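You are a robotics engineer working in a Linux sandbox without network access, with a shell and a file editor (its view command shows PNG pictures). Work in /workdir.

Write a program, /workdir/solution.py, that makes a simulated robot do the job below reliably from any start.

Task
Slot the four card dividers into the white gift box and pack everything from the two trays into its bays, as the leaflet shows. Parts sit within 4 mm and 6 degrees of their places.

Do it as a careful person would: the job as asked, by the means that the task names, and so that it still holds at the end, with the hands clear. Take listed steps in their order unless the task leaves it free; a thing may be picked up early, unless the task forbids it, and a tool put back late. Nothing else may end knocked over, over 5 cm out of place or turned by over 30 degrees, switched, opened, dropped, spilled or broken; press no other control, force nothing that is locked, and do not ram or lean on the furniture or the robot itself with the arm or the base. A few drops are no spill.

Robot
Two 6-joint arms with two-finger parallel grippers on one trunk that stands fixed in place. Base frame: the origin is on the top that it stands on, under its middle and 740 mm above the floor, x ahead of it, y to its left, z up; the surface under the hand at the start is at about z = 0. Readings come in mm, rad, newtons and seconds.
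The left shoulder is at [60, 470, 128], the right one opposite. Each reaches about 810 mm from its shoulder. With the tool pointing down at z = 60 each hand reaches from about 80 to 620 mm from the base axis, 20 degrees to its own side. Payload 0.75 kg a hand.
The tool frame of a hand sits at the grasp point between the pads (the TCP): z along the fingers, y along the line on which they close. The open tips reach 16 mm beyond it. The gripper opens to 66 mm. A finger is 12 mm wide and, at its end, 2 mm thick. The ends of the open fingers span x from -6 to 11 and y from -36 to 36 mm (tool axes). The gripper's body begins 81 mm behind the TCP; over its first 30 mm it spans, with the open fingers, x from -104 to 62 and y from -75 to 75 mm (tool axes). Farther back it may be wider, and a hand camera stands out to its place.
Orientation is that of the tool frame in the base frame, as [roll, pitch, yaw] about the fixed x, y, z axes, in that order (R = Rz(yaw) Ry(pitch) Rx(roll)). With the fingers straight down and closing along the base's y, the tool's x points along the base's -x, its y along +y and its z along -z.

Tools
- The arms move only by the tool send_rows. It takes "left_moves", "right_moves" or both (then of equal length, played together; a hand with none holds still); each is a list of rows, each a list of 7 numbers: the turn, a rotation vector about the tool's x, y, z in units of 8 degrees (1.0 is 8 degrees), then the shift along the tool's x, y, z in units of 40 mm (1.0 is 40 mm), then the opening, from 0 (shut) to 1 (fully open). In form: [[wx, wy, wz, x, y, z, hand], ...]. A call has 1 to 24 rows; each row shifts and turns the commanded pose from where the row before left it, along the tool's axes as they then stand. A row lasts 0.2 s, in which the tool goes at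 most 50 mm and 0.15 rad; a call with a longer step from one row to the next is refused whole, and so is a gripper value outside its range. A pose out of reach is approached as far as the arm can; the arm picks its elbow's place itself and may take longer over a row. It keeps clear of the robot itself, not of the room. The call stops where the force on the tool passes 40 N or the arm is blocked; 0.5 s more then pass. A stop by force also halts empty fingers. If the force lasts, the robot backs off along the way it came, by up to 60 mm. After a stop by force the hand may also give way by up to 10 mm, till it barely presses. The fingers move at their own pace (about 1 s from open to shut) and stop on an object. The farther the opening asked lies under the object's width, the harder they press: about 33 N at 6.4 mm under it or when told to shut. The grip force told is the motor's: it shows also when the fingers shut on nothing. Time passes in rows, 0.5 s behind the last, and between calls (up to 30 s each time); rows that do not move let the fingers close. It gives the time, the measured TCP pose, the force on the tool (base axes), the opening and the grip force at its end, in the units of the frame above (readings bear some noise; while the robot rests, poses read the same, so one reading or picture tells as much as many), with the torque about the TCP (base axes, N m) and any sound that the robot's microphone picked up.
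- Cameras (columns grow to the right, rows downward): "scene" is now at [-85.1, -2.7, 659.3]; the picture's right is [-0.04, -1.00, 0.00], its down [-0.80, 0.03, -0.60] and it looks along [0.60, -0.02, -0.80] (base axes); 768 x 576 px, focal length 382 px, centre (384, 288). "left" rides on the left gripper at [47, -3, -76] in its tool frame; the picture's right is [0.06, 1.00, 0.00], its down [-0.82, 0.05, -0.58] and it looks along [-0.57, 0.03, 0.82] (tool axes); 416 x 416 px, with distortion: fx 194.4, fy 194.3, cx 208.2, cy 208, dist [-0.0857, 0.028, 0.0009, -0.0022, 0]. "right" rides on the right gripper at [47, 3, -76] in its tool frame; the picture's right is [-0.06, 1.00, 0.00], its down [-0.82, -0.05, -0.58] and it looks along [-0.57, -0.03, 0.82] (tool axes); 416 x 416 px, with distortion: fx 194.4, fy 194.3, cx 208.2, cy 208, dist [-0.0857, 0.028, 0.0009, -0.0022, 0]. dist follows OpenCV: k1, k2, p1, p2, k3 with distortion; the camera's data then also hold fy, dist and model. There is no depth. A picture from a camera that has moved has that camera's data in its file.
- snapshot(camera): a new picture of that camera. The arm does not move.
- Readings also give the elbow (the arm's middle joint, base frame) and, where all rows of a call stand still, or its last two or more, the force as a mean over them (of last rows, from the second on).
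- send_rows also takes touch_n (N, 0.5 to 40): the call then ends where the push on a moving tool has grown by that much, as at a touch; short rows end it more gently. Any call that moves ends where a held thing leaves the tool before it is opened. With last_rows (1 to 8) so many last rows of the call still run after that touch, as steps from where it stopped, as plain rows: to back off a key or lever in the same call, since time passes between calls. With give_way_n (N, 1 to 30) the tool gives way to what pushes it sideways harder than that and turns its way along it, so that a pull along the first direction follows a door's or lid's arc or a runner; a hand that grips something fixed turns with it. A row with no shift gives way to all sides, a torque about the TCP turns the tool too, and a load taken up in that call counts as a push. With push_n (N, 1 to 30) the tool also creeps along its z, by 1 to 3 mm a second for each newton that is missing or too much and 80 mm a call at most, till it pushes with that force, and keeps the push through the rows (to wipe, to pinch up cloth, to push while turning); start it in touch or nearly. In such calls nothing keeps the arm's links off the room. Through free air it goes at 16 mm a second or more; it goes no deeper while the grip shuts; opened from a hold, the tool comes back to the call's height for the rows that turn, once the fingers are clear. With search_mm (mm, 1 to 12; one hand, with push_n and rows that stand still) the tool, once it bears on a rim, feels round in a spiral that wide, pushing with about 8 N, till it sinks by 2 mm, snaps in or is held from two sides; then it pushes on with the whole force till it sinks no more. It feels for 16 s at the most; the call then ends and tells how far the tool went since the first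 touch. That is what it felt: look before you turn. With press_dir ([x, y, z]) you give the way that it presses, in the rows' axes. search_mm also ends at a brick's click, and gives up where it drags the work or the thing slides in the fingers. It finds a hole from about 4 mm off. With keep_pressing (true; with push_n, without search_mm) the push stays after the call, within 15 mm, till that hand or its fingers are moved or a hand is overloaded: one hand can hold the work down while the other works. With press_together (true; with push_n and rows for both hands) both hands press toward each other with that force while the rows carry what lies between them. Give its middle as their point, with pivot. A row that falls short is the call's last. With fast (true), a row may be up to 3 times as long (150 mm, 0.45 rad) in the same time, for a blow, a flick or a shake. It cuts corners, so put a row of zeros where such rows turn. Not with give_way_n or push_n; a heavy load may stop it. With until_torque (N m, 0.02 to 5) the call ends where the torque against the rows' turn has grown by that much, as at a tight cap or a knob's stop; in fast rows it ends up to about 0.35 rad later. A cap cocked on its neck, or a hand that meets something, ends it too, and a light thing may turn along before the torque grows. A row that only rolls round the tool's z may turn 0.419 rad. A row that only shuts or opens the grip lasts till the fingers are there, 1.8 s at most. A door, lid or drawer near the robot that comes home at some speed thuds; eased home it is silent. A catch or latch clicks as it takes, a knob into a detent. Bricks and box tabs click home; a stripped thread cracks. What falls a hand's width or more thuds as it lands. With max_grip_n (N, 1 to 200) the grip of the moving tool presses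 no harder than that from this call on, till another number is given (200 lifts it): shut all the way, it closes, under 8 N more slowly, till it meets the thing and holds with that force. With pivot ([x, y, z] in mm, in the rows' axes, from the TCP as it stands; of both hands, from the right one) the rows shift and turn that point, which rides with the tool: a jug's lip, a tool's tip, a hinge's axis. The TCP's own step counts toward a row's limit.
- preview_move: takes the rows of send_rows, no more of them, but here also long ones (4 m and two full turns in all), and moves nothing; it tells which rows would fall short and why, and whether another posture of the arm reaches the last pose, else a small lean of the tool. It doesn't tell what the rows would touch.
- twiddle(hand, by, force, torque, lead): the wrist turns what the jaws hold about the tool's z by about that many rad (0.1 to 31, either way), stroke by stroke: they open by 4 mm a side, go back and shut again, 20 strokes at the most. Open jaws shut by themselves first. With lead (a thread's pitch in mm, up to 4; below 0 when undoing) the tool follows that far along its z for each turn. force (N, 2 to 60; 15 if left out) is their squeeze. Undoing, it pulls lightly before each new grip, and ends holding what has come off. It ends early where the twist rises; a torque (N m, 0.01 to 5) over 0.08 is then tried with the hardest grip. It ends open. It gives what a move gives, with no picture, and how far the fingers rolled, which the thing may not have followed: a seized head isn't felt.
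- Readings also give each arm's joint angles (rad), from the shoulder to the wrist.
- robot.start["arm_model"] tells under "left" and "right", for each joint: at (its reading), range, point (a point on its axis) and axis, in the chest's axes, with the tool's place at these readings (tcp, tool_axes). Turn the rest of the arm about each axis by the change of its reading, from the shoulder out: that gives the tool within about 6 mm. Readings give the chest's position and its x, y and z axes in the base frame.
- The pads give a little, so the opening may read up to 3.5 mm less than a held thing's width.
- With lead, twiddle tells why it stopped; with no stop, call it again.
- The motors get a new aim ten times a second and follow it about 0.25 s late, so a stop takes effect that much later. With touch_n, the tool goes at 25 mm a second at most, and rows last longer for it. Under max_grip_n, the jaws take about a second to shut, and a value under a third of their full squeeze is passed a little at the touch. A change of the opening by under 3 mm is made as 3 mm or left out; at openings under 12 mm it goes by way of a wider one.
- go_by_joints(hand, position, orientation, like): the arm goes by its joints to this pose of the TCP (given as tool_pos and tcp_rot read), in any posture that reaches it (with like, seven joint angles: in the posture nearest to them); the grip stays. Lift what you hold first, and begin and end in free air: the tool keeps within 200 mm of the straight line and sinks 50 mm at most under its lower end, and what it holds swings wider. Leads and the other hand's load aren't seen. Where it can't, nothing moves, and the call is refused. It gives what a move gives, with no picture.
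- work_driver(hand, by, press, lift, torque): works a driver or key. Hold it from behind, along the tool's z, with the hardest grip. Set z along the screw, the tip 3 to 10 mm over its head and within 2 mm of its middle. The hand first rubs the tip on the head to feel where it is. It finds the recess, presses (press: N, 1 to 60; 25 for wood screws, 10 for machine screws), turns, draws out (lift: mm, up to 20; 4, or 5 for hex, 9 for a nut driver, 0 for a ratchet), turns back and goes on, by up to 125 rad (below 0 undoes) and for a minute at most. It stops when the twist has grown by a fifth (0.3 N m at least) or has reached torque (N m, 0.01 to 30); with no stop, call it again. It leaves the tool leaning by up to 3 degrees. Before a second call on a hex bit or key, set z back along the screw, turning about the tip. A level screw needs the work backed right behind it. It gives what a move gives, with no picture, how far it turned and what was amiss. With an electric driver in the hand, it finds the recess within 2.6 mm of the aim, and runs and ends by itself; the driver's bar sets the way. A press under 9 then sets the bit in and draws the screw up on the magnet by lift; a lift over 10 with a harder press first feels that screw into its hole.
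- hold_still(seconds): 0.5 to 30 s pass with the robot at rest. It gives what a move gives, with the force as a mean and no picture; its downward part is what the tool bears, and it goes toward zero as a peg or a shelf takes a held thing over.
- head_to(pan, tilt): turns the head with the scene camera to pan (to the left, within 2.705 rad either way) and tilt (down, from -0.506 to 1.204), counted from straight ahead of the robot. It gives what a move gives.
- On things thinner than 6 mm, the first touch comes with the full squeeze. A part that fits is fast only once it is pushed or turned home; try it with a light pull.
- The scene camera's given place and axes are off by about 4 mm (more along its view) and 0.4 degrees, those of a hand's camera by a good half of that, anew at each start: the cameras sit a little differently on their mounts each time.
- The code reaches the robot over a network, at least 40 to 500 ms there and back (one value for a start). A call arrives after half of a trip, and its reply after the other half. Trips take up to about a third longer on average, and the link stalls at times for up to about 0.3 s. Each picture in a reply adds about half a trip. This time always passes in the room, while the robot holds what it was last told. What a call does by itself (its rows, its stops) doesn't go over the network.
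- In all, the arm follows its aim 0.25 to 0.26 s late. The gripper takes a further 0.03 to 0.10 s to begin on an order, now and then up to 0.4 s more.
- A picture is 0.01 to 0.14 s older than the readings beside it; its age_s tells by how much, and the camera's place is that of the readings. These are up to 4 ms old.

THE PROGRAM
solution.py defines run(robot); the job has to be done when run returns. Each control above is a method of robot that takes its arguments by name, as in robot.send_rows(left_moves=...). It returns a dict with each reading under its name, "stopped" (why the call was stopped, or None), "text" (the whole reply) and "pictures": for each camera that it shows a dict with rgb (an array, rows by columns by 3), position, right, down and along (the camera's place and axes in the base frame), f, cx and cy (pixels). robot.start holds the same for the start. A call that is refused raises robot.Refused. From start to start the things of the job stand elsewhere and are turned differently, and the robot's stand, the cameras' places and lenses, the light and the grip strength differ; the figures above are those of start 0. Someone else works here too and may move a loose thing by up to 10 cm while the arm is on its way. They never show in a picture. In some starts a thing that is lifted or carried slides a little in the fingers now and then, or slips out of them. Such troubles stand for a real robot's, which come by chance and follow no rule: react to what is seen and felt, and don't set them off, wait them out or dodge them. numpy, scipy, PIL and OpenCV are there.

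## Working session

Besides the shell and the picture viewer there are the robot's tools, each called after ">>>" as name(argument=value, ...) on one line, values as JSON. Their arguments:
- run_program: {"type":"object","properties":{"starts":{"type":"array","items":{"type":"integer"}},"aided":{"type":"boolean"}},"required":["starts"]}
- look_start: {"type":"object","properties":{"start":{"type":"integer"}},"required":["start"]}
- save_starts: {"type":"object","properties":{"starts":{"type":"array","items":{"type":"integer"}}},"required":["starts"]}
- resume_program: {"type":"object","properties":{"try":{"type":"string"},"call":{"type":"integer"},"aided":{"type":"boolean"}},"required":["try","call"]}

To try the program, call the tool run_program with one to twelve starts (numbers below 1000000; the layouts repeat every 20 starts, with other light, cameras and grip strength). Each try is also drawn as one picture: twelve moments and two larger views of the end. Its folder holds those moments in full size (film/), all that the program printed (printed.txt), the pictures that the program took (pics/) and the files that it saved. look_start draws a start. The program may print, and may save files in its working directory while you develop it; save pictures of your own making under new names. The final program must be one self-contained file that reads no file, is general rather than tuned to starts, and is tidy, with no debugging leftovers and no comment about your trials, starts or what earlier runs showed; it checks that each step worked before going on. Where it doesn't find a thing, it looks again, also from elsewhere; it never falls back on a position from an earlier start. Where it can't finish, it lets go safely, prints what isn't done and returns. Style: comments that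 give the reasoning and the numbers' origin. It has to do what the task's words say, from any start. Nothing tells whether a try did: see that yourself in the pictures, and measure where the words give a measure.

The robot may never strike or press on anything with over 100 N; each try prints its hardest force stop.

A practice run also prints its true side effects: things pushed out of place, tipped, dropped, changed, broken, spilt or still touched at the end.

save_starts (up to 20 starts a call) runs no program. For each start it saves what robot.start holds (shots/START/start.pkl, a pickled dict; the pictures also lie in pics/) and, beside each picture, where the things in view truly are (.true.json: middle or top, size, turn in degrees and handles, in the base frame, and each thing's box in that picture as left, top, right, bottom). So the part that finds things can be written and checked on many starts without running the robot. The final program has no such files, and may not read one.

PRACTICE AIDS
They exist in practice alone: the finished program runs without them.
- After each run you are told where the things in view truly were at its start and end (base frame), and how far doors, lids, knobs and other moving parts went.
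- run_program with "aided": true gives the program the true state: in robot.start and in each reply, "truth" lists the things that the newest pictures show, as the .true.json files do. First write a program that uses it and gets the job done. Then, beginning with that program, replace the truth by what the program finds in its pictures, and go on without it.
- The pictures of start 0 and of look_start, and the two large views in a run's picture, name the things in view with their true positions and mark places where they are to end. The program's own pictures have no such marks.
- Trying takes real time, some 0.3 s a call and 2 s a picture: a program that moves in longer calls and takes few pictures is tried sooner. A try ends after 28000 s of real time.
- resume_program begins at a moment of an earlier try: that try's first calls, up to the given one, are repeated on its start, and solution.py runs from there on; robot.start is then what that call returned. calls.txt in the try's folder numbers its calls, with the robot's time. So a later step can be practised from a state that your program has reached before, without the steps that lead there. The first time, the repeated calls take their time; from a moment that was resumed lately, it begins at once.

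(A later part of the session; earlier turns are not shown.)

```bash
cd /workdir && cat src/c_things.py shim.py ev.py; cat fake.py
```

```text
# ----------------------------------------------------------------------------
# The kit. Sizes are measured from close pictures. Each frame has its origin in the middle of
# the thing's underside, with the axes it has in the packed box: x to the back, y to the left.
# ----------------------------------------------------------------------------
WHITE, BOARD, CARD, BLACK = (235, 230, 220), (255, 246, 230), (215, 185, 140), (45, 43, 40)
BOX_X, BOX_Y, RIM, WALL = 95.0, 129.5, 62.0, 2.5
FLOOR = 4.0                                   # of the box and of the trays
SLOTS_Y, SLOT_X = (81.3, 34.3, -56.8), -27.5  # the middles between the pairs of guide ribs
CARD_TOP = FLOOR + 36


def box_shape():
    x, y = BOX_X - WALL, BOX_Y - WALL
    solids = [block((-x, x), (-y, y), (0, FLOOR), (205, 198, 185), spacing=20)]
    for s in (-1, 1):
        solids += [block((s * x, s * BOX_X), (-BOX_Y, BOX_Y), (0, RIM), BOARD),
                   block((-BOX_X, BOX_X), (s * y, s * BOX_Y), (0, RIM), BOARD)]
        for k in (-1, 1):
            solids += [block((s * x, s * (x - 3)), (slot + 2.4 * k, slot + 4.8 * k), (FLOOR, CARD_TOP), WHITE)
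                       for slot in SLOTS_Y]
            solids.append(block((SLOT_X + 2.4 * k, SLOT_X + 4.8 * k), (s * y, s * (y - 3)), (FLOOR, CARD_TOP), WHITE))
    return Shape(solids)


def tray_shape():
    solids = [block((-139, 139), (-139, 139), (0, FLOOR), (98, 88, 78), spacing=20)]
    for s in (-1, 1):
        solids += [block((s * 133.2, s * 140), (-137, 137), (0, 11), (92, 64, 45), 2, 4),
                   block((-137, 137), (s * 133.2, s * 140), (0, 11), (92, 64, 45), 2, 4)]
    return Shape(solids)


def short_divider_shape():
    """It has a notch from above, with a flared mouth, where the long divider crosses."""
    solids = [block((-91.3, 91.3), (-1.5, 1.5), (0, 18), CARD)]
    for s in (-1, 1):
        side = [(s * 91.3, 1), (s * 91.3, 36), (SLOT_X + s * 2.2, 1), (SLOT_X + s * 2.2, 33), (SLOT_X + s * 3.9, 36)]
        solids.append(Solid([(x, y, z) for x, z in side for y in (-1.5, 1.5)], CARD))
    return Shape(solids)


def long_divider_shape():
    """It has three slits from below."""
    ends = [126] + [slot + s * 2.2 for slot in SLOTS_Y for s in (1, -1)] + [-126]
    return Shape([block((-1.5, 1.5), (-126, 126), (18, 36), CARD)]
                 + [block((-1.5, 1.5), ends[i:i + 2], (0, 35), CARD) for i in (0, 2, 4, 6)])


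def tube_shape():
    """As it lies: on its shoulder and its crimp, the axis sloping by 4.7 degrees."""
    lying = pose(z=10.3, pitch=4.7)
    profiles = [(-56.3, 11), (-55.6, 11.7), (-38, 11.7), (-36.8, 10.5)], [(-36.8, 10.5), (-34.5, 12)]
    cap, shoulder = ([(x, u, v) for x, r in profile for u, v in ring(r, r)] for profile in profiles)
    crimp = list(itertools.product([55.6], (-19.5, 19.5), (-0.4, 0.4)))
    return Shape([Solid(apply(lying, cap), BLACK), Solid(apply(lying, shoulder + crimp), WHITE)])


def cable_shape():
    """An oval coil of twelve pieces with a black strap across it. As a spiral, it is thicker on one side."""
    def section(turn):
        way = np.array([np.cos(turn), np.sin(turn)])
        outer, inner = (27.5, 18.5) * way + (0, 1), (20, 12) * way + (0.5, -1)
        return [(*spot, z) for side, top in ((outer, outer - way), (inner, inner + way))
                for spot, z in ((top, 1), (side, 3), (side, 14.5), (top, 16.5))]
    coil = [Solid(section(k * np.pi / 6) + section((k + 1) * np.pi / 6), (225, 218, 198)) for k in range(12)]
    return Shape(coil + [block((-4.9, 4.9), (-19.3, 19.3), (0.7, 17.3), BLACK, 2)])


def brick(length, width, height, colour, round_off=0.0):
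    return block((-length / 2, length / 2), (-width / 2, width / 2), (0, height), colour, round_off)


def towel_shape():
    towel = brick(108, 40.6, 18, (255, 250, 240), 4)
    band = [(x, y * 1.01, z * 1.01) for x in (-12, 12) for _, y, z in towel.points]
    return Shape([towel, Solid(band, (210, 168, 110))])


SHAPES = {
    'box': box_shape(),
    'tray': tray_shape(),
    'short divider': short_divider_shape(),
    'long divider': long_divider_shape(),
    'tube': tube_shape(),
    'charger': Shape([brick(48, 33, 24, WHITE, 2.5)]),
    # The insert's two holes are drawn as dark discs.
    'insert': Shape([brick(54, 66, 30, (215, 188, 140))]
                    + [turned([(15.5, 29), (15.5, 30.1)], (95, 75, 50), y) for y in (-16.1, 16.1)]),
    'dental kit': Shape([brick(112, 27, 16.5, (88, 150, 130))]),
    'comb': Shape([brick(112, 27, 16.5, (215, 135, 150))]),
    'cotton buds': Shape([brick(112, 27, 16.5, (130, 165, 75))]),
    'cable': cable_shape(),
    'tea': Shape([brick(54, 38, 30, (220, 195, 50))]),
    'towel': towel_shape(),
    'battery': Shape([brick(100.5, 28, 64, (72, 110, 195), 4.6),
                      block((-42, 42), (-14.05, -13), (6, 56), (175, 178, 175), spacing=100)]),  # its label
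    'bottle': Shape([turned([(13, 0), (14.1, 1), (14.1, 55), (9.5, 66)], (170, 95, 48)),
                     turned([(10, 66), (10, 83.7), (9.7, 84)], BLACK),
                     turned([(14.2, 11.5), (14.2, 43.5)], (255, 230, 175))], is_round=True),
}
# ---- development shim
import pickle, time, traceback, functools
np.set_printoptions(precision=1, suppress=True, linewidth=200)
LOG=open('log.txt','w');CALLS=[0];NOW=[0.0];LOOKS=[];TRUTH=[None];RIG=[None]
def log(*a): print('[%d %.0fs]'%(CALLS[0],NOW[0]),*a,file=LOG,flush=True)
class Counting:
    def __init__(s,r): s.r=r;s.start=r.start;s.Refused=r.Refused
    def __getattr__(s,n):
        f=getattr(s.r,n)
        def g(**k):
            CALLS[0]+=1;r=f(**k);NOW[0]=r.get('t',NOW[0])
            if n=='snapshot': TRUTH[0]=r.get('truth')
            if n!='snapshot' and not r.get('stopped') is None: log('STOPPED',r['stopped'])
            if r.get('heard'): log('SOUND',r['heard'])
            return r
        return g
def state(w,full=False):
    d=dict(arms=[{k:(v.copy() if hasattr(v,'copy') else v) for k,v in vars(a).items()} for a in w.arms],head=w.head.copy(),
      things=[dict({k:v for k,v in vars(t).items() if k not in('shape','holder')},grip=t.grip and dict(vars(t.grip)),holder=None if t.holder is None else t.holder.side if isinstance(t.holder,Arm) else w.things.index(t.holder)) for t in w.things],
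      tints={None if k is None else k.side:v for k,v in w.tints.items()},calls=CALLS[0])
    d['doubt']=w.doubt.copy() if full else np.zeros(0)
    return d
def restore(d):
    w=World.__new__(World);w.arms=[]
    for v in d['arms']:
        a=Arm.__new__(Arm);vars(a).update({k:(x.copy() if hasattr(x,'copy') else x) for k,x in v.items()});w.arms.append(a)
    side={a.side:a for a in w.arms};w.head=d['head'];w.doubt=d['doubt'].copy();w.things=[]
    for v in d['things']:
        t=Thing(v['kind'],v['at']);vars(t).update(v);w.things.append(t)
        if t.grip: t.grip=Grip(**t.grip)
    for t in w.things: t.holder=side[t.holder] if isinstance(t.holder,str) else None if t.holder is None else w.things[t.holder]
    w.tints={side.get(k):v for k,v in d['tints'].items()}
    return w
def st6(T): return step_of(T)*[1,1,1,1/DEG,1/DEG,1/DEG]
_look=World.look;_agree=agreement;LAST={}
def agreement(view,outline,fit,number):
    if len(set(outline.body))>1: LAST.update(uv=outline.uv,fit=fit)
    return _agree(view,outline,fit,number)
def look(self,picture,arm,*a,**k):
    before=state(self,True);c0=self.camera(arm)[0].copy();v=_look(self,picture,arm,*a,**k);n=len(LOOKS);LOOKS.append(0)
    log('look',n,arm.side if arm else 'scene','fit %.2f innov %.1f %.2f'%(v.fit,*apart(c0,v.T)),' '.join('%s:%.2f'%(t.kind[:5],t.match) for t in self.things if t.points>25 and t.match<0.2)[:70])
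    pic=dict(picture,rgb=cv2.imencode('.png',np.asarray(picture['rgb']))[1])
    np.savez_compressed('look%03d.npz'%n,d=np.frombuffer(pickle.dumps(dict(before=before,after=state(self),pic=pic,arm=arm.side if arm else None,uv=LAST.get('uv'),fit=LAST.get('fit'),truth=TRUTH[0])),np.uint8))
    return v
World.look=look
NAMES={'box':'white gift box','insert':'bottle insert','bottle':'gift bottle','battery':'spare battery','charger':'travel charger','tube':'cream gift tube','cable':'coiled cable','tea':'tea carton'}
def true_off(w,thing):
    """true middle and believed middle in the box frame"""
    tr=TRUTH[0]
    if not tr: return ''
    tr=tr['things'] if isinstance(tr,dict) else tr
    c=[t for t in tr if t['name']==NAMES.get(thing.kind,thing.kind)];b=[t for t in tr if t['name']=='white gift box']
    if not c: return ''
    t=min(c,key=lambda t:np.linalg.norm(t['centre']-thing.middle));B=w.box.pose
    sh=(b[0]['centre']-w.box.middle)*[1,1,0] if b else 0
    return 'TRUE %s yaw %d tilt %d est %s'%(apply(inv(B),t['centre']-sh),(t['yaw']+(0 if thing.kind=='short divider' else 90)-yaw_of(B)+90)%180-90,t['tilt'],apply(inv(B),thing.middle))
def wrap(owner,name,before=None,after=None):
    f=getattr(owner,name) if owner else globals()[name]
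    @functools.wraps(f)
    def g(*a,**k):
        s=before(*a,**k) if before else None
        r=f(*a,**k)
        if after: after(r,s,*a,**k)
        return r
    setattr(owner,name,g) if owner else globals().update({name:g})
_ti=Trouble.__init__
Trouble.__init__=lambda s,m:(log('TROUBLE',m),_ti(s,m))[1]
wrap(World,'chase',lambda w,v,t,*d:(t.pose,t.match),lambda r,s,w,v,t,*d:r and log('CHASED',t.kind,'from %.2f by'%s[1],st6(inv(s[0])@t.pose)))
wrap(Rig,'follow',None,lambda r,s,rig,a,t,*d:log(' follow',t.kind[:5],'%.2f/%d'%(t.match,t.points),'on %.2f'%(rig.world.support(rig.world.ground(t.middle),100) if rig.world.ground(t.middle) else 1),true_off(rig.world,t)))
wrap(None,'seek',lambda w,v,t,*a:(t.pose,t.match),lambda r,s,w,v,t,*a:log('SEEK',t.kind,'%.2f'%s[1],r,st6(inv(s[0])@t.pose),t.middle))
wrap(None,'take',lambda rig,a,t,g:log('== take',t.kind,a.side,t.middle,'grip',g.tool[:3,3],Rotation.from_matrix((g.tool@DOWN)[:3,:3]).as_euler('xyz',degrees=True)))
wrap(None,'seat_in_hand',lambda w,a,t,g:log('gripped',a.width,a.squeeze,st6(inv(t.pose@g.tool)@a.pose)))
wrap(Delivery,'plan',None,lambda r,s,d:log('release',st6(d.release),'bottom %.1f'%d.bottom(),'at',d.place.local[:3,3]))
def _insp(r,s,d):
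    z=lowest(*d.thing.body);log('inspect z %.1f'%z,'off',st6(inv(d.aim(z)@d.thing.local)@d.thing.pose),'miss %.1f'%d.miss(z),'slid %.1f'%d.slide_since(s),'inhand',st6(d.thing.local@d.thing.grip.tool)[[0,2,4]])
wrap(Delivery,'inspect',lambda d:d.thing.local,_insp)
wrap(Delivery,'let_go',None,lambda r,s,d:log('PLACED',d.thing.kind,'%.2f/%d'%(d.thing.match,d.thing.points),st6(inv(d.place.pose)@d.thing.pose)))
def _fing(r,s,rig,arm,opening,force=None):
    t=rig.held(arm)
    if TRUTH[0] and t and opening>0: rig.picture(arm);log(' opened',true_off(rig.world,t))
wrap(Rig,'fingers',None,_fing)
def _cp(rig,step,packed):
    n=PACKING.index(step);pickle.dump((state(rig.world,True),[rig.world.things.index(t) for t in packed]),open('cp%02d.pkl'%n,'wb'));log('CHECKPOINT',n)
wrap(None,'pack_step',_cp)
def _fin(r,s,rig):
    w=rig.world;rig.look(None)
    for t in w.things:
        if t.rides_on(w.box): log('FINAL',t.kind,st6(inv(w.box.pose)@t.pose),'%.2f'%t.match)
    pickle.dump(state(w,True),open('final.pkl','wb'))
wrap(None,'finish',None,_fin)
wrap(None,'route',lambda *a:time.process_time(),lambda r,s,*a:log('route %.1f s'%(time.process_time()-s),r[2].local[:3,3]))
wrap(None,'ease',lambda rig,t,p:log('== ease',t.kind,st6(inv(p.pose)@t.pose)),lambda r,s,rig,t,p:log('EASED',t.kind,'%.2f/%d'%(t.match,t.points),st6(inv(p.pose)@t.pose)))
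wrap(Rig,'drag',None,lambda r,s,rig,a,sh:log(' drag',sh,'went',r))
def _send(r,s,rig,arm,w,pace=0,force=None,**k):
    if force is not None: log('  force',np.array(force),'tip',apply(arm.pose,(0,0,TIP)))
wrap(Rig,'send',None,_send)
_run=run;RESUME=None;UNTIL=99
def run(robot):
    global take_stock,pack_step,Rig
    if RESUME:
        d,done=pickle.load(open('/workdir/runs/%s/cp%02d.pkl'%RESUME,'rb'));_ps=pack_step;CALLS[0]=d['calls']
        def init(rig,r):
            rig.robot=r;rig.world=restore(d);rig.arms=rig.world.arms;r.start=dict(r.start,pictures=pickle.load(open('/workdir/shots/0/start.pkl','rb'))['pictures'])
            for t in rig.world.things: t.shape=SHAPES[t.kind]
        Rig.__init__=init;take_stock=lambda rig:None
        def pack_step(rig,step,packed):
            n=PACKING.index(step)
            if n<RESUME[1]: packed[rig.world.things[done[n]]]=place_for(rig.world,*step)
            elif n<UNTIL: _ps(rig,step,packed)
    _run(Counting(robot))
wrap(None,'look_over',lambda *a:log('== look over'))
"""ev.py run : true end offsets from the targets (aided runs: last look's truth)"""
import sys,glob,pickle,numpy as np,re
T={'short divider':[(0,81.3),(0,34.3),(0,-56.8)],'long divider':[(-27.5,0)],'bottle insert':[(-60.75,-92.65)],'gift bottle':[(-60.75,-108.75),(-60.75,-76.55)],'spare battery':[(33.25,-108.2),(33.25,-76.2)],'travel charger':[(-60.75,104.9),(-60.75,57.8)],'cream gift tube':[(33.25,104.9),(33.25,57.8)],'coiled cable':[(-60.75,10)],'tea carton':[(-60.75,-32.5)]}
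S={'short divider':'sd','long divider':'ld','bottle insert':'ins','gift bottle':'bot','spare battery':'bat','travel charger':'chg','cream gift tube':'tube','coiled cable':'cab','tea carton':'tea'}
def rep(name,things,yaw=None):
    b=[t for t in things if t[0]=='white gift box'][0]
    if yaw is None: yaw=np.mean([t[2]+(0 if t[0]=='short divider' else 90) for t in things if 'divider' in t[0] or t is b]+[b[2]+90]*2)
    a=np.radians(yaw);R=np.array([[np.cos(a),np.sin(a)],[-np.sin(a),np.cos(a)]]);out=[];worst=0
    for n in T:
      for q in T[n]:
        c=[(R@(np.array(t[1][:2])-b[1][:2])-q,t) for t in things if t[0]==n]
        if not c: out.append(S[n]+' ?');continue
        d,t=min(c,key=lambda x:np.linalg.norm(x[0]));dy=(t[2]+(0 if n=='short divider' else 90)-yaw+90)%180-90
        e=np.linalg.norm(d);worst=max(worst,e)
        if e>1.5 or abs(dy)>2.5 and S[n]!='bot': out.append('%s(%.1f,%.1f%s)%s'%(S[n],*d,' %d°'%round(dy) if abs(dy)>2.5 else '','!!' if e>4 else '!' if e>3 else ''))
    print(name,'worst %.1f'%worst,' '.join(out))
if __name__=='__main__':
  for run in sorted(glob.glob('runs/%s_start*'%sys.argv[1]),key=lambda s:int(s.split('start')[1])):
    f=sorted(glob.glob(run+'/look*.npz'))[-1];d=pickle.loads(np.load(f)['d'].tobytes());tr=d['truth']
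    if not tr: continue
    tr=tr['things'] if isinstance(tr,dict) else tr
    L=[t for t in d['after']['things'] if t['kind']=='box'][0]['local']
    rep(run[5:],[(t['name'],np.array(t['centre']),t['yaw']) for t in tr],np.degrees(np.arctan2(L[1,0],L[0,0])))
"""fake.py start [first last] [event...] : physics-free robot, for logic tests. events: k:move:dx:dy:yaw k:slip k:topple k:box:dx:dy:yaw k:tray:dx:dy:yaw"""
import sys,os,pickle,json,glob,time
S=int(sys.argv[1]);first,last=map(int,sys.argv[2:4]);events=[a.split(':') for a in sys.argv[4:]]
d=f'/workdir/runs/fake_start{S}';os.system(f'rm -rf {d};mkdir -p {d}');os.chdir(d)
src=''.join(open(f).read() for f in sorted(glob.glob('/workdir/src/[a-z]_*.py')))+'\n\n'+open('/workdir/shim.py').read();open('all.py','w').write(src)
exec(compile(src,d+'/all.py','exec'))
_d=open('/workdir/dev.py').read();_N=NAMES;exec(_d[_d.index('NAMES='):]);W0=truth_world(S);NAMES=_N
class Fake:
    class Refused(Exception): pass
    def __init__(s):
        s.start=pickle.load(open(f'/workdir/shots/{S}/start.pkl','rb'));s.arms={k:Arm(k,s.start,0) for k in('left','right')};s.W=W0;s.t=0;s.rays={};s.held={}
        for a in s.arms.values(): a.cmd=a.reading;a.aim=a.q.copy()
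        s.box=[w for w in s.W if w[0]=='box'][0];used=[]
        for k,x,y,z in PACKING[:first]:
            w=min((w for w in s.W if w[0]==k and not any(w is u for u in used)),key=lambda w:apart(w[1],s.box[1])[0]);used.append(w)
        s.pre=list(zip(used,PACKING))
    def reply(s,stopped=None):
        r=dict(stopped=stopped,t=s.t,text='')
        for k,a in s.arms.items():
            a.pose=T=a.chain(a.q)[0];r.update({k+'_tool_pos':T[:3,3].tolist(),k+'_tcp_rot':Rotation.from_matrix(T[:3,:3]).as_euler('xyz').tolist(),k+'_joint angles':np.insert(a.q,2,0).tolist(),k+'_gripper_width':a.width,k+'_gripper_force':10})
            if k in s.held: s.held[k][0][1]=T@s.held[k][1]
        return r
    def go(s,a):
        aim=a.solve(a.cmd,a.aim)
        if aim is None: print('FAKE: no ik');return
        a.aim=aim;a.q=np.clip(a.q,aim-a.sag-a.stick,aim-a.sag+a.stick)
    def go_by_joints(s,hand,position,orientation,like):
        a=s.arms[hand];a.cmd=pose(*position,*np.array(orientation)[::-1]/DEG);s.go(a);return s.reply()
    def settle(s,w,up=None):
        sh=SHAPES[w[0]];ups=[(0,0,1)]+TOPPLED.get(w[0],[])
        up=up or max(ups,key=lambda u:(w[1][:3,:3]@u)[2]);m=apply(w[1],sh.middle)
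        on=[v for v in s.W if v[0] in FURNITURE and (np.abs(apply(inv(v[1]),m))<SHAPES[v[0]].high)[:2].all()]
        G=type('G',(),{'level':lambda *a:FLOOR if on else 0})()
        w[1]=raised(laid(G,sh,w[1],up),16.5 if w[0]=='towel' and on and on[0][0]=='box' else 0)
    def event(s,a,k):
        for e in events:
            if int(e[0])!=STEP[0]: continue
            if e[1] in('move','tray') and not s.held and a.pose[2,3]<130 and a.width>30:
                w=min((w for w in s.W if w[0] not in FURNITURE),key=lambda w:np.linalg.norm(w[1][:2,3]-a.pose[:2,3]))
            elif e[1]=='box' and k in s.held and np.linalg.norm(a.pose[:2,3]-s.box[1][:2,3])<170: w=s.box
            elif e[1] in('slip','topple') and k in s.held and lowest(SHAPES[s.held[k][0][0]],s.held[k][0][1])>25:
                w=s.held.pop(k)[0];a.width=0;s.settle(w,TOPPLED[w[0]][0] if e[1]=='topple' else None)
                if len(e)>2: w[1]=pose(float(e[2]),float(e[3]))@about(apply(w[1],SHAPES[w[0]].middle),pose(yaw=float(e[4])))@w[1];s.settle(w)
                events.remove(e);log('EVENT',e);return 'the held thing left the tool'
            elif e[1]=='slide' and k in s.held and a.pose[2,3]>120:
                s.held[k]=(s.held[k][0],pose(float(e[2]),0,float(e[3]),0,float(e[4]))@s.held[k][1]);events.remove(e);log('EVENT',e);return
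            else: continue
            if e[1]=='tray': w=min((v for v in s.W if v[0]=='tray'),key=lambda v:apart(v[1],w[1])[0])
            M=pose(float(e[2]),float(e[3]))@about(w[1][:3,3],pose(yaw=float(e[4])));T=w[1]
            for v in s.W:
                if v is w or (w[0] in FURNITURE and v[1][2,3]<30 and (np.abs(apply(inv(T),v[1][:3,3]))<SHAPES[w[0]].high)[:2].all()): v[1]=M@v[1]
            if w[0] not in FURNITURE: s.settle(w)
            events.remove(e);log('EVENT',e);return
    def send_rows(s,max_grip_n=None,**k):
        (k,rows),=k.items();k=k.split('_')[0];a=s.arms[k];assert 1<=len(rows)<=24
        for r in rows:
            assert np.linalg.norm(r[3:6])*40<=50 and np.linalg.norm(r[:3])*8*DEG<=0.15 and 0<=r[6]<=1
            a.cmd=a.cmd@twist(np.r_[np.array(r[3:6])*40,np.array(r[:3])*8*DEG]);s.go(a);s.t+=0.2
        s.reply();o=rows[-1][6]*66
        if k in s.held:
            if o>a.width+1: s.settle(s.held.pop(k)[0]);a.width=o
        elif o==0 and a.width>0:
            a.width=0
            for w in s.W:
                for g in GRIPS.get(w[0],[]):
                    e=step_of(inv(w[1]@g.tool)@a.pose)
                    if k not in s.held and np.linalg.norm(e[:3])<5 and (np.linalg.norm(e[3:])<0.1 or w[0]=='bottle'): s.held[k]=(w,inv(a.pose)@w[1]);a.width=g.width-0.7
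        else: a.width=o
        return s.reply(s.event(a,k))
    def snapshot(s,camera):
        p=dict(s.start['pictures'][camera]);v=View(p);h,w=v.rgb.shape[:2]
        if camera not in s.rays:
            uv=np.stack(np.meshgrid(np.arange(w),np.arange(h)),-1).reshape(-1,1,2).astype(float);K=np.array([[v.f[0],0,v.centre[0]],[0,v.f[1],v.centre[1]],[0,0,1]])
            s.rays[camera]=unit(np.c_[cv2.undistortPoints(uv,K,v.dist)[:,0],np.ones(h*w)])
        T=v.T if camera=='scene' else s.arms[camera].pose@s.arms[camera].mount
        B=[(SHAPES[k],X) for k,X in s.W]+[b for a in s.arms.values() for b in hand_bodies(a.pose,a.width,FINGERS)[:2]]
        p['rgb']=cv2.GaussianBlur(np.clip(np.exp(cast(B,T[:3,3],s.rays[camera]@T[:3,:3].T)[2])-DARK,0,255).reshape(h,w,3),(0,0),0.7).astype(np.uint8)
        return dict(pictures={camera:p})
R=Fake();STEP=[-1];_ps=pack_step
def pack_step(rig,step,packed):
    n=PACKING.index(step)
    if n<first:
        w=R.pre[n][0];t=min(rig.world.of_kind(w[0]),key=lambda t:apart(t.pose,w[1])[0]);pl=place_for(rig.world,*step)
        w[1]=R.box[1]@pose(step[1],step[2],FLOOR+step[3]);rig.world.put(t,pl.holder,pl.local,spread(0.5,0.3));packed[t]=pl
    elif n<last: STEP[0]=n;_ps(rig,step,packed)
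t0=time.time();run(R);print('took %.0f s'%(time.time()-t0),'calls',CALLS[0],'looks',len(LOOKS),'events left',events)
print([(k,st6(inv(R.box[1])@T)[[0,1,2,5]]) for k,T in R.W if k not in FURNITURE and np.abs(apply(inv(R.box[1]),T[:3,3])).max()<125][-(last-first):] if 0 else '')
```

```bash
cd /workdir && cat src/f_world.py
```

```text
# ----------------------------------------------------------------------------
# What is believed about the arms, the cameras and the things: one Kalman filter
# ----------------------------------------------------------------------------
class Place:
    """A pose, `local`, on a holder: an arm, a thing, or None for the room."""

    def __init__(self, holder, local):
        self.holder, self.local = holder, local

    @property
    def pose(self):
        return self.local if self.holder is None else self.holder.pose @ self.local


class Thing(Place):
    def __init__(self, kind, at):
        super().__init__(None, np.eye(4))
        self.kind, self.shape, self.at = kind, SHAPES[kind], at
        self.match, self.points = 1.0, 0  # how the last picture agreed, and on how many points
        self.lost, self.grip = False, None

    @property
    def body(self):
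        return self.shape, self.pose

    @property
    def middle(self):
        return apply(self.pose, self.shape.middle)

    def rides_on(self, other):
        return self is other or (isinstance(self.holder, Thing) and self.holder.rides_on(other))


def resting(shape, T, shift, turn, rise=0.1, tilt=0.1):
    """The doubt about a shape that can shift and turn on a level surface, but hardly rise or tilt."""
    return seen_from(T, pose(*apply(T, shape.middle)), spread((shift, shift, rise), (tilt, tilt, turn)))


def in_fingers(thing, slide, swivel):
    """The doubt about a held thing, which can only slide and swivel in the plane of the pads."""
    return seen_from(thing.local, np.eye(4), spread((slide, slide / 20, slide), (swivel / 20, swivel, swivel / 20)))


def pierces_wall(corners):
    """Whether some of a thing's corners, in the box's axes, lie well inside its walls and some outside."""
    outside = (np.abs(corners[corners[:, 2] < RIM - 3, :2]) - (BOX_X, BOX_Y)).max(1)
    return (outside < -5).any() and (outside > 1).any()


SLACK = spread(0.6, 0.2)             # what joint offsets leave unexplained of a hand's pose
MOUNT = spread((2.5, 2.5, 4), 0.25)  # how far a hand's camera sits from its given place
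HEAD = 48                            # the scene camera's place in the state, after the arms'
FURNITURE = ('box', 'tray')
LARGE = 160.0                        # only their shapes have a greater radius


class World:
    def __init__(self, start):
        self.arms = [Arm('left', start, 0), Arm('right', start, 24)]
        self.head = View(start['pictures']['scene']).T
        self.things, self.tints = [], {}
        # The wrist joints carry most of the 2 to 6 degrees by which a hand is misread.
        arm = block_diag(np.diag((np.array([1.2, 1.2, 1.2, 4, 2.5, 3.5]) * DEG) ** 2),
                         spread(4, 0.8), MOUNT, SLACK)
        self.doubt = block_diag(arm, arm, spread((4, 4, 7), 0.45))
        for arm in self.arms:
            # All the same, the fingertips lie within some millimetres of their reading.
            self.learn(self.sway(arm)[:3], np.zeros(3), 7.0 ** 2 * np.eye(3))

    def add(self, kind, T):
        thing = Thing(kind, len(self.doubt))
        self.doubt = block_diag(self.doubt, np.zeros((6, 6)))
        self.stand(thing, T, resting(thing.shape, T, 5, 3, 0.2, 0.15))
        self.things.append(thing)

    def of_kind(self, *kinds):
        return [thing for thing in self.things if thing.kind in kinds]

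    @property
    def box(self):
        return self.of_kind('box')[0]

    def known(self, *without):
        """The things whose places are known, but for some and for what rides on those."""
        without = [*without, *(thing for thing in self.things if thing.lost)]
        return [thing for thing in self.things if not any(thing.rides_on(other) for other in without)]

    def bodies(self, *without):
        return [thing.body for thing in self.known(*without)]

    def loaded(self, thing):
        """The shape of a thing together with what rides on it."""
        parts = [other for other in self.things if other is thing or (other.rides_on(thing) and not other.lost)]
        return joined([(part.shape, inv(thing.pose) @ part.pose) for part in parts]) if parts[1:] else thing.shape

    def support(self, thing, least=25):
        """How the last picture agreed with a thing and its load; 1 if it showed too few points of them."""
        parts = [other for other in self.known() if other.rides_on(thing)]
        points = sum(part.points for part in parts)
        return sum(part.match * part.points for part in parts) / points if points > least else 1.0

    def ground(self, point):
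        """The tray or the box that lies under a point, if any."""
        for thing in self.known():
            if thing.kind in FURNITURE and (np.abs(apply(inv(thing.pose), point)) < thing.shape.high)[:2].all():
                return thing
        return None

    def level(self, shape, T):
        """The height of the surface under a shape: a tray's floor, the box's, or the table."""
        return 0.0 if self.ground(apply(T, shape.middle)) is None else FLOOR

    def is_free(self, shape, T, *without):
        """Two things can't stand in one place, but rough poses may overlap a little. Bottles stand in the insert."""
        for thing in self.known(*without) if shape.radius < LARGE else ():
            if thing.kind == 'box' and pierces_wall(apply(inv(thing.pose) @ T, shape.corners)):
                return False
            if thing.kind in FURNITURE or (thing.kind == 'insert' and shape.is_round):
                continue
            offset = np.abs(apply(inv(thing.pose) @ T, shape.middle) - thing.shape.middle)
            if (offset < (thing.shape.high - thing.shape.low) / 2 + 3).all() or gap([(shape, T)], [thing.body], 0) < -4:
                return False
        return True

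    def block(self, at):
        return np.eye(6, len(self.doubt), at)

    def sway(self, part):
        """The step of an arm's tool or of a thing, in its own axes, for a step of the state."""
        if part is None:
            return np.zeros((6, len(self.doubt)))
        if isinstance(part, Thing):
            return self.block(part.at) + adjoint(inv(part.local)) @ self.sway(part.holder)
        return (part.jacobian(part.q + part.error[:6])[1] @ self.block(part.at)
                + adjoint(inv(part.pose) @ part.foot) @ self.block(part.at + 6) + self.block(part.at + 18))

    def camera(self, arm):
        """The pose and the sway of an arm's camera, or of the scene camera for None."""
        if arm is None:
            return self.head, self.block(HEAD)
        return arm.camera(), adjoint(inv(arm.mount)) @ self.sway(arm) + self.block(arm.at + 12)

    def shift(self, step):
        for arm in self.arms:
            arm.error += step[arm.at:arm.at + 24]
            arm.pose = arm.true(arm.q)
        self.head = self.head @ twist(step[HEAD:HEAD + 6])
        for thing in self.things:
            thing.local = thing.local @ twist(step[thing.at:thing.at + 6])

    def learn(self, design, news, noise):
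        gain = np.linalg.solve(design @ self.doubt @ design.T + noise, design @ self.doubt).T
        self.shift(gain @ news)
        self.doubt -= gain @ design @ self.doubt
        self.doubt = (self.doubt + self.doubt.T) / 2

    def loosen(self, at, doubt, keep=1.0):
        """Add doubt to six numbers of the state, and keep only a share of what was known of them."""
        self.doubt[at:at + 6] *= keep
        self.doubt[:, at:at + 6] *= keep
        self.doubt[at:at + 6, at:at + 6] += doubt

    def moved(self, arm, before):
        """An arm's slack belongs to a posture; it fades over about 150 mm or 40 degrees."""
        distance, angle = apart(before, arm.pose)
        keep = np.exp(-distance / 150 - angle / 40)
        self.loosen(arm.at + 18, (1 - keep ** 2) * SLACK, keep)
        arm.error[18:] *= keep
        arm.pose = arm.true(arm.q)

    def hand_over(self, thing, holder):
        """From now on the thing rides with another holder."""
        change, sway, T = np.eye(len(self.doubt)), self.sway(thing), thing.pose
        thing.holder, thing.local = holder, T if holder is None else inv(holder.pose) @ T
        change[thing.at:thing.at + 6] = sway - adjoint(inv(thing.local)) @ self.sway(holder)
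        self.doubt = change @ self.doubt @ change.T

    def put(self, thing, holder, local, doubt):
        """Believe a thing to be somewhere new, whatever was believed before."""
        thing.holder, thing.local, thing.lost = holder, local, False
        self.loosen(thing.at, doubt, 0.0)

    def stand(self, thing, T, doubt):
        """Believe a thing to rest at a pose, and to ride with what lies under it."""
        holder = None if thing.kind in FURNITURE else self.ground(apply(T, thing.shape.middle))
        self.put(thing, holder, T if holder is None else inv(holder.pose) @ T, doubt)

    def view(self, picture, arm):
        view = View(picture)
        view.T, view.tint = self.camera(arm)[0], self.tints.get(arm, np.zeros(3))
        return view

    def blinds(self):
        return [body for arm in self.arms for body in arm.bodies(FINGER_BLINDS)]

    def rough_step(self, view, arm, things):
        """Where a camera's pose is much in doubt, the step of the state that brings it near."""
        bodies = [thing.body for thing in things] + self.blinds()
        sway = self.camera(arm)[1]
        doubt = sway @ self.doubt @ sway.T + spread(3, 0.2)
        step = hunt([view], [Outline(view, bodies, range(len(things)), 9.0)], bodies, view.T, doubt)
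        return self.doubt @ sway.T @ np.linalg.solve(doubt, -step)

    def fit(self, view, arm, things, rough):
        """Fit the state to the edges of some things, and note how each of them agrees.

        Gives the step that was made and the doubt that is left.
        """
        information, total = np.linalg.inv(self.doubt), np.zeros(len(self.doubt))
        if rough:
            total = self.rough_step(view, arm, things)
            self.shift(total)
        view.fit = 0.0
        for thing in things:
            thing.match, thing.points = 0.0, 0
        for limit in (9, 6, 4, 3) if rough else (12, 6, 3):
            view.T, camera_sway = self.camera(arm)
            bodies = [thing.body for thing in things] + self.blinds()
            outline = Outline(view, bodies, range(len(things)))
            if len(outline.uv) < 10:
                return total, self.doubt
            of_body, of_camera = outline.motion(view, bodies)
            design = of_camera @ camera_sway
            for number, thing in enumerate(things):
                design[outline.body == number] += of_body[outline.body == number] @ self.sway(thing)
            reach = np.clip(1.5 + 2.5 * np.sqrt((design @ self.doubt * design).sum(1)), 2, limit)
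            widths = [np.maximum(0.7, reach * share) for share in (0.5, 0.4, 0.3, 0.22)]
            step, normal, fit = settle(design, *outline.find_edges(view, reach), information, -total, widths)
            self.shift(step)
            total = total + step
        view.T, view.fit = self.camera(arm)[0], fit.mean()
        outline.motion(view, [thing.body for thing in things] + self.blinds())
        light = outline.colours.min(2) > np.log(60)
        if light.any() and view.fit > 0.45:
            view.tint = view.tint + 0.7 * np.median((outline.seen(view) - outline.colours)[light], axis=0)
        for number in np.unique(outline.body):
            things[number].match = agreement(view, outline, fit, number)
            things[number].points = (outline.body == number).sum()
        doubt = np.linalg.inv(normal)
        return total, (doubt + doubt.T) / 2

    def look(self, picture, arm, rough=False):
        """Learn from one picture. A thing that plainly isn't there is left out, lest it mislead."""
        things = self.known()
        for thing in things:
            # No shape is exact, so many pictures must not add up to certainty.
            self.loosen(thing.at, spread((0.1, 0.1, 0.02), (0.02, 0.02, 0.05)))
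        self.loosen(HEAD if arm is None else arm.at + 18, spread(0.1, 0.03))
        view = self.view(picture, arm)
        step, doubt = self.fit(view, arm, things, rough)
        there = self.known(*(thing for thing in things if self.support(thing) < (0.3 if thing.kind in FURNITURE else 0.2)))
        if 0 < len(there) < len(things) and not rough:
            self.shift(-step)
            view = self.view(picture, arm)
            doubt = self.fit(view, arm, there, rough)[1]
        self.doubt, self.tints[arm] = doubt, view.tint
        return view

    def look_together(self, pictures, arms):
        """Learn from the pictures of several hands, and note how each thing agrees with all of them."""
        views, sums = [], np.zeros((len(self.things), 2))
        for picture, arm in zip(pictures, arms):
            views.append(self.look(picture, arm))
            sums += [(thing.match * thing.points, thing.points) for thing in self.things]
        for thing, (total, points) in zip(self.things, sums):
            thing.match, thing.points = total / max(points, 1), points
        return views

    def chase(self, views, thing, doubt, guesses=()):
        """Seek a thing within a wide doubt of its pose and of other guesses. Believe only a far better match."""
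        shape, others = self.loaded(thing), self.bodies(thing) + self.blinds()
        before = snap(views, shape, thing.pose, others, spread(0.3, 0.2), [2.5])[1]
        least, best = max(0.4, before + 0.18), None
        for T in [thing.pose, *guesses] if before < (0.7 if guesses else 0.6) else ():
            bodies = [(shape, T)] + others
            showing, outlines = sights(views, bodies, 9.0 if thing.kind in FURNITURE else 4.0)
            if showing:
                T, match, points = snap(views, shape, T @ twist(hunt(showing, outlines, bodies, T, doubt)), others, doubt / 9)
                sunk = thing.kind not in FURNITURE and lowest(shape, T) < self.level(shape, T) - 2.5
                if match > least and points >= 25 and not sunk and self.is_free(thing.shape, T, thing):
                    least, best = match, T
        if best is not None:
            thing.local = thing.local @ inv(thing.pose) @ best
            self.loosen(thing.at, doubt / 25)
        return best is not None

    def align_fingers(self, pictures, arm):
        """The open fingers' tips show how the camera sits on the hand. Tells whether they were made out.

        In the mean of several pictures the fingers stay sharp while the background fades.
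        """
        view = View(dict(pictures[0], rgb=np.mean([picture['rgb'] for picture in pictures], axis=0)))
        fingers, step = hand_bodies(pose(z=1000), OPEN, FINGERS)[:2], np.zeros(6)
        for reach in (None, 6, 3, 2):
            view.T = pose(z=1000) @ arm.mount @ twist(step)
            outline = Outline(view, fingers, [0, 1], 1.5)
            outline.keep((outline.local[:, 2] > -20) & (outline.owners < 0).any(0))
            if reach is None:
                step -= hunt([view], [outline], fingers, view.T, MOUNT)
                continue
            more, normal, fit = settle(outline.motion(view, fingers)[1], *outline.find_edges(view, reach),
                                       np.linalg.inv(MOUNT), -step, np.maximum(0.7, reach * np.array([0.5, 0.35, 0.25])))
            step += more
        if fit.mean() > 0.85:
            self.learn(self.block(arm.at + 12), step - arm.error[12:18], np.linalg.inv(normal) + spread(0.3, 0.1))
        return fit.mean() > 0.85
```

```bash
cd /workdir && python3 ev.py 025; python3 ev.py 021; for s in 8 9; do echo "== $s"; awk '/CHECKPOINT 16/,/CHECKPOINT 18/' runs/025_start$s/log.txt | grep -E "take|release|PLACED|TROUBLE|EASED|opened|ease" | cut -c1-170; done
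```

```text
025_start0 worst 2.7 bot(-1.2,2.1) bat(-1.6,2.2) bat(-1.4,2.0) chg(-1.2,-1.0) tube(-1.8,-1.3) tube(-0.9,1.4) cab(1.2,-1.2)
025_start7 worst 3.2 ins(1.5,0.5) bot(1.7,0.5) bot(3.2,0.3)! bat(-0.4,3.0)! bat(-2.0,2.4)! cab(1.4,-0.5)
025_start8 worst 3.7 ins(2.5,0.2 -3°) bot(2.7,-0.7) bot(3.4,-0.9)! bat(-1.4,3.5)! bat(-1.6,1.5) chg(-2.1,-0.4) chg(-0.7,-2.3) tube(-1.1,-1.6) tube(-1.7,-0.5) cab(0.7,-2.5)
025_start9 worst 3.9 ins(3.1,0.8)! bot(2.3,-0.1) bot(3.8,0.7)! bat(-0.7,3.7)! bat(-1.2,1.7) cab(0.6,-1.9) tea(1.2,1.6)
025_start10 worst 456.7 sd(-204.8,12.7)!! sd(-204.8,59.7)!! sd(-204.8,150.8)!! ld(164.9,299.6 3°)!! ins(-11.2,294.0 3°)!! bot(-0.9,-259.9)!! bot(-0.9,-292.1)!! bat(-86.6,448.4 3°)!! bat(-86.6,416.4 3°)!! chg(-17.3,176.3 3°)!! chg(-17.3,223.4 3°)!! tube(79.4,-324.7)!! tube(79.4,-277.6)!! cab(54.8,193.9 -87°)!! tea(70.5,-368.4 89°)!!
025_start11 worst 3.3 ins(2.2,-0.7) bot(2.0,-0.8) bat(0.2,3.3)! bat(-0.9,1.3) tube(-1.5,-0.4) cab(1.0,-1.2)
025_start12 worst 476.3 ins(1.6,-0.4) bot(32.9,-250.5 9°)!! bot(32.9,-282.7 9°)!! bat(-113.5,462.5 6°)!! bat(-113.5,430.5 6°)!! chg(-3.0,-1.3 3°)! tube(-2.5,-0.9) tube(-1.5,1.0) cab(-0.5,-1.7)
025_start15 worst 4.0 sd(1.7,0.7) ins(3.6,-1.1)! bot(3.3,-1.0)! bot(4.0,-0.2)!! bat(1.4,2.4) chg(0.1,-2.5) chg(-1.0,-3.4)! tube(-1.9,-0.6) tube(-1.9,0.5) cab(0.9,-2.6) tea(1.0,-1.2)
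025_start17 worst 488.6 ld(-144.1,158.3 -4°)!! ins(46.1,338.4 -4°)!! bot(-6.9,-244.2 -5°)!! bot(-6.9,-276.4 -5°)!! bat(-9.7,488.5 -4°)!! bat(-9.7,456.5 -4°)!! chg(51.1,220.7 -4°)!! chg(51.1,267.8 -4°)!! tube(83.0,-320.2 -5°)!! tube(83.0,-273.1 -5°)!! cab(111.9,229.8 86°)!! tea(62.6,-356.7 85°)!!
025_start19 worst 2.9 bat(-1.3,2.6) bat(-2.5,0.7) tube(-1.4,-0.5) tube(-1.1,1.2) tea(0.4,1.8)
021_start3 worst 3.6 ins(3.1,-0.1)! bot(2.6,-0.1) bot(3.5,0.9)! bat(-0.3,1.8) tube(-2.8,0.4) tube(-1.2,-2.6) cab(0.8,-2.5) tea(0.3,1.8)
021_start4 worst 3.4 bot(1.7,0.1) bat(-0.4,3.4)! chg(-1.1,-1.2) chg(-1.7,-0.3) tube(-1.4,-1.3) cab(0.9,-1.4) tea(-1.1,1.8)
021_start5 worst 3.4 ins(2.2,1.0) bot(2.2,1.1) bot(3.3,0.9)! bat(-0.8,2.0) tube(-2.7,-1.1) tube(-2.9,0.0) cab(0.8,-1.7)
021_start6 worst 4.3 ins(1.7,1.4) bot(2.0,2.5)! bot(2.4,1.3) bat(-2.0,3.8)!! bat(-0.6,1.9) chg(1.5,-0.2 -3°) chg(1.5,0.9) tube(-0.5,1.9) cab(1.5,-0.3) tea(0.4,2.2)
== 8
[1229 2119s] == take battery left [285.6 318.3  36.1] grip [ 0.  0. 66.] [0. 0. 0.]
[1242 2142s] release [0. 0. 0. 0. 0. 0.] bottom 0.0 at [125.   0.   0.]
[1252 2156s]  opened TRUE [-194.4   28.3   31.9] yaw 0 tilt 0 est [-194.6   28.9   32.1]
[1256 2162s] PLACED battery 0.95/113 [-0.2 -0.1 -0.2 -0.  -0.1 -0.1]
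[1257 2167s] == take battery right [124.7  -0.2  31.8] grip [ 0.  0. 66.] [0. 0. 0.]
[1270 2189s] release [-0.  -0.   9.4  0.   0.   0. ] bottom 13.5 at [  33.2 -108.2    4. ]
[1274 2197s] release [-0. -0. 10.  0.  0.  0.] bottom 13.9 at [  33.2 -108.2    4. ]
[1292 2221s]  opened TRUE [  32.1 -104.7   36. ] yaw 0 tilt 1 est [  33.  -106.9   45. ]
[1297 2227s] PLACED battery 0.86/172 [-1.5  3.5 -0.5 -0.2  0.  -0.2]
[1297 2227s] TROUBLE no hand can take the battery to its place
[1302 2240s] TROUBLE no hand can take the battery to its place
[1305 2245s] == take battery left [284.9 375.5  36.3] grip [ 0.  0. 66.] [0. 0. 0.]
[1318 2266s] release [0. 0. 0. 0. 0. 0.] bottom 0.0 at [125.   0.   0.]
[1328 2281s]  opened TRUE [-195.3   26.6   31.7] yaw 0 tilt 0 est [-195.6   27.9   31.4]
[1332 2287s] PLACED battery 0.95/113 [-0.6 -0.3 -0.2 -0.  -0.1  0.3]
[1333 2292s] == take battery right [124.3  -0.3  31.8] grip [ 0.  0. 66.] [0. 0. 0.]
[1347 2316s] release [-0.   0.  15.2  0.   0.   0. ] bottom 19.1 at [ 33.2 -74.7   4. ]
[1369 2348s]  opened TRUE [ 31.7 -74.7  36. ] yaw 0 tilt 0 est [ 32.5 -75.   52.4]
[1374 2353s] PLACED battery 0.72/136 [-1.4 -0.2 -0.2 -0.   0.  -0.8]
[1374 2353s] TROUBLE no hand can take the battery to its place
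[1379 2367s] TROUBLE no hand can take the battery to its place
== 9
[1153 2034s] == take battery left [275.1 298.7  35.8] grip [ 0.  0. 66.] [0. 0. 0.]
[1166 2055s] release [0. 0. 0. 0. 0. 0.] bottom 0.0 at [125.   0.   0.]
[1175 2068s]  opened TRUE [-206.7   39.3   31.9] yaw 1 tilt 0 est [-206.5   39.2   29.3]
[1179 2073s] PLACED battery 0.91/114 [-0.4  0.5 -0.2 -0.1 -0.2 -0.1]
[1180 2079s] == take battery right [124.5   0.5  31.8] grip [ 0.  0. 66.] [0. 0. 0.]
[1193 2102s] release [-0.  -0.   8.8  0.   0.   0. ] bottom 13.0 at [  33.2 -108.2    4. ]
[1197 2111s] release [-0.  -0.   8.8  0.   0.   0. ] bottom 12.9 at [  33.2 -108.2    4. ]
[1220 2142s]  opened TRUE [  32.4 -105.6   35.7] yaw 0 tilt 1 est [  32.7 -107.9   45.6]
[1225 2148s] PLACED battery 0.82/172 [-0.8  2.8 -0.6 -0.   0.1 -0.4]
[1225 2148s] TROUBLE no hand can take the battery to its place
[1230 2162s] == take battery left [274.2 356.7  35.9] grip [ 0.  0. 66.] [0. 0. 0.]
[1243 2184s] release [0. 0. 0. 0. 0. 0.] bottom 0.0 at [125.   0.   0.]
[1251 2195s]  opened TRUE [-205.6   39.9   31.7] yaw 0 tilt 0 est [-204.7   40.1   30.9]
[1255 2201s] PLACED battery 0.90/114 [ 0.3  0.6 -0.2 -0.1 -0.2  0.3]
[1256 2207s] == take battery right [125.1   0.6  31.8] grip [ 0.  0. 66.] [0. 0. 0.]
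[1269 2230s] release [-0.  -0.  14.6  0.   0.   0. ] bottom 18.7 at [ 33.2 -75.2   4. ]
[1291 2264s]  opened TRUE [ 32.1 -74.5  35.8] yaw 0 tilt 0 est [ 32.6 -75.1  49.7]
[1296 2270s] PLACED battery 0.72/138 [-1.4  0.1 -0.3 -0.   0.1  0.5]
[1296 2270s] TROUBLE no hand can take the battery to its place
```

```bash
cd /workdir && for s in 8 9 11; do echo "== $s"; awk '/CHECKPOINT 16/,/CHECKPOINT 17/' runs/025_start$s/log.txt | grep -E "inspect|follow|PLACED|opened" | tail -12 | cut -c1-170; done
```

```text
== 8
[1267 2182s]  follow batte 0.93/121 on 1.00 TRUE [-194.4   28.5   31.9] yaw 0 tilt 0 est [-194.9   29.    31.6]
[1274 2197s]  follow batte 0.80/206 on 0.82 TRUE [  34.  -107.7  128. ] yaw 0 tilt 2 est [  33.7 -109.5  127. ]
[1274 2197s] inspect z 93.8 off [-0.1 -2.2  1.2 -1.6  1.  -0.1] miss 2.3 slid 2.3 inhand [-0.7 -1.  -0.3]
[1279 2203s]  follow batte 0.83/204 on 0.83 TRUE [  33.  -107.7  102. ] yaw 0 tilt 1 est [  32.4 -109.5  101. ]
[1279 2203s] inspect z 68.7 off [-0.8 -1.8  0.2 -0.9  0.  -0. ] miss 1.8 slid 0.8 inhand [-0.8 -0.9 -0.3]
[1284 2210s]  follow batte 0.85/202 on 0.84 TRUE [  33.  -106.7   77. ] yaw 0 tilt 2 est [  32.9 -108.5   75.7]
[1284 2210s] inspect z 43.5 off [-0.5 -0.6  0.3 -0.4  0.2 -0.1] miss 0.6 slid 0.3 inhand [-0.8 -0.8 -0.3]
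[1290 2219s]  follow batte 0.70/199 on 0.81 TRUE [  33.1 -105.7   48. ] yaw 0 tilt 3 est [  32.8 -107.9   46.2]
[1290 2219s] inspect z 14.1 off [-0.5  0.1  0.2 -0.2  0.1  0.1] miss 0.5 slid 0.1 inhand [-0.8 -0.8 -0.3]
[1292 2221s]  opened TRUE [  32.1 -104.7   36. ] yaw 0 tilt 1 est [  33.  -106.9   45. ]
[1297 2227s]  follow batte 0.86/172 on 0.83 TRUE [  32.  -104.7   36. ] yaw 0 tilt 0 est [  31.8 -104.5   35.5]
[1297 2227s] PLACED battery 0.86/172 [-1.5  3.5 -0.5 -0.2  0.  -0.2]
== 9
[1197 2111s] inspect z 92.6 off [-2.  -2.1  1.4 -1.6  1.3 -0.4] miss 2.4 slid 2.3 inhand [ 1.5 -0.7 -0. ]
[1202 2118s]  follow batte 0.76/207 on 0.77 TRUE [  32.3 -106.6  102.8] yaw 0 tilt 1 est [  32.7 -108.6  102.2]
[1202 2118s] inspect z 70.0 off [-0.6 -0.8  0.3 -0.8  0.2  0.3] miss 1.0 slid 0.8 inhand [ 1.6 -0.6 -0.1]
[1208 2126s]  follow batte 0.78/204 on 0.77 TRUE [  32.3 -107.6   75.8] yaw 0 tilt 2 est [  32.6 -108.7   74.8]
[1208 2126s] inspect z 42.6 off [-0.8 -0.9  0.4 -0.7  0.4  0. ] miss 0.9 slid 0.4 inhand [ 1.6 -0.5 -0.1]
[1214 2135s]  follow batte 0.66/202 on 0.75 TRUE [  33.4 -106.6   45.7] yaw 0 tilt 2 est [  33.3 -107.5   44.3]
[1214 2135s] inspect z 12.3 off [ 0.   1.1  0.2  0.7  0.1 -0.2] miss 1.3 slid 0.7 inhand [ 1.6 -0.4 -0.1]
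[1218 2140s]  follow batte 0.60/201 on 0.76 TRUE [  32.4 -106.6   46.7] yaw 0 tilt 2 est [  32.7 -108.    45.6]
[1218 2140s] inspect z 13.8 off [-0.4  0.3  0.1  0.1 -0.2 -0.1] miss 0.6 slid 0.1 inhand [ 1.6 -0.4 -0.2]
[1220 2142s]  opened TRUE [  32.4 -105.6   35.7] yaw 0 tilt 1 est [  32.7 -107.9   45.6]
[1225 2148s]  follow batte 0.82/172 on 0.77 TRUE [  32.4 -104.6   35.8] yaw 0 tilt 0 est [  32.4 -105.3   35.4]
[1225 2148s] PLACED battery 0.82/172 [-0.8  2.8 -0.6 -0.   0.1 -0.4]
== 11
[1260 2023s]  follow batte 0.96/120 on 1.00 TRUE [-187.    47.5   32. ] yaw 5 tilt 0 est [-187.    48.4   31.6]
[1267 2036s]  follow batte 0.85/206 on 0.78 TRUE [  33.3 -105.   132. ] yaw 0 tilt 1 est [  32.9 -107.1  131.2]
[1267 2036s] inspect z 98.1 off [-0.7  0.3  1.1 -1.5  0.9 -0.3] miss 2.2 slid 2.2 inhand [0.9 0.4 0.2]
[1273 2044s]  follow batte 0.84/203 on 0.79 TRUE [  32.5 -107.1  100.9] yaw 0 tilt 1 est [  32.7 -108.6  100. ]
[1273 2044s] inspect z 67.5 off [-0.6 -1.   0.5 -1.2  0.3  0.2] miss 1.1 slid 0.9 inhand [0.9 0.4 0.2]
[1278 2050s]  follow batte 0.87/200 on 0.81 TRUE [  33.5 -106.    75.9] yaw 0 tilt 2 est [  33.1 -108.6   74.8]
[1278 2050s] inspect z 42.5 off [-0.2 -0.7  0.2 -0.7  0.1 -0.1] miss 0.9 slid 0.5 inhand [1.  0.5 0.1]
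[1284 2058s]  follow batte 0.78/197 on 0.79 TRUE [  33.7 -106.9   45.9] yaw 1 tilt 3 est [  33.6 -108.3   44.4]
[1284 2058s] inspect z 12.3 off [ 0.3 -0.   0.1  0.1  0.1  0.3] miss 0.5 slid 0.5 inhand [1.  0.6 0. ]
[1286 2060s]  opened TRUE [  33.5 -104.9   35.9] yaw 1 tilt 0 est [  33.5 -108.1   44.2]
[1291 2065s]  follow batte 0.86/166 on 0.81 TRUE [  33.5 -104.9   35.9] yaw 1 tilt 0 est [  33.  -106.1   35.5]
[1291 2065s] PLACED battery 0.86/166 [-0.4  2.  -0.5 -0.1  0.2  0.4]
```

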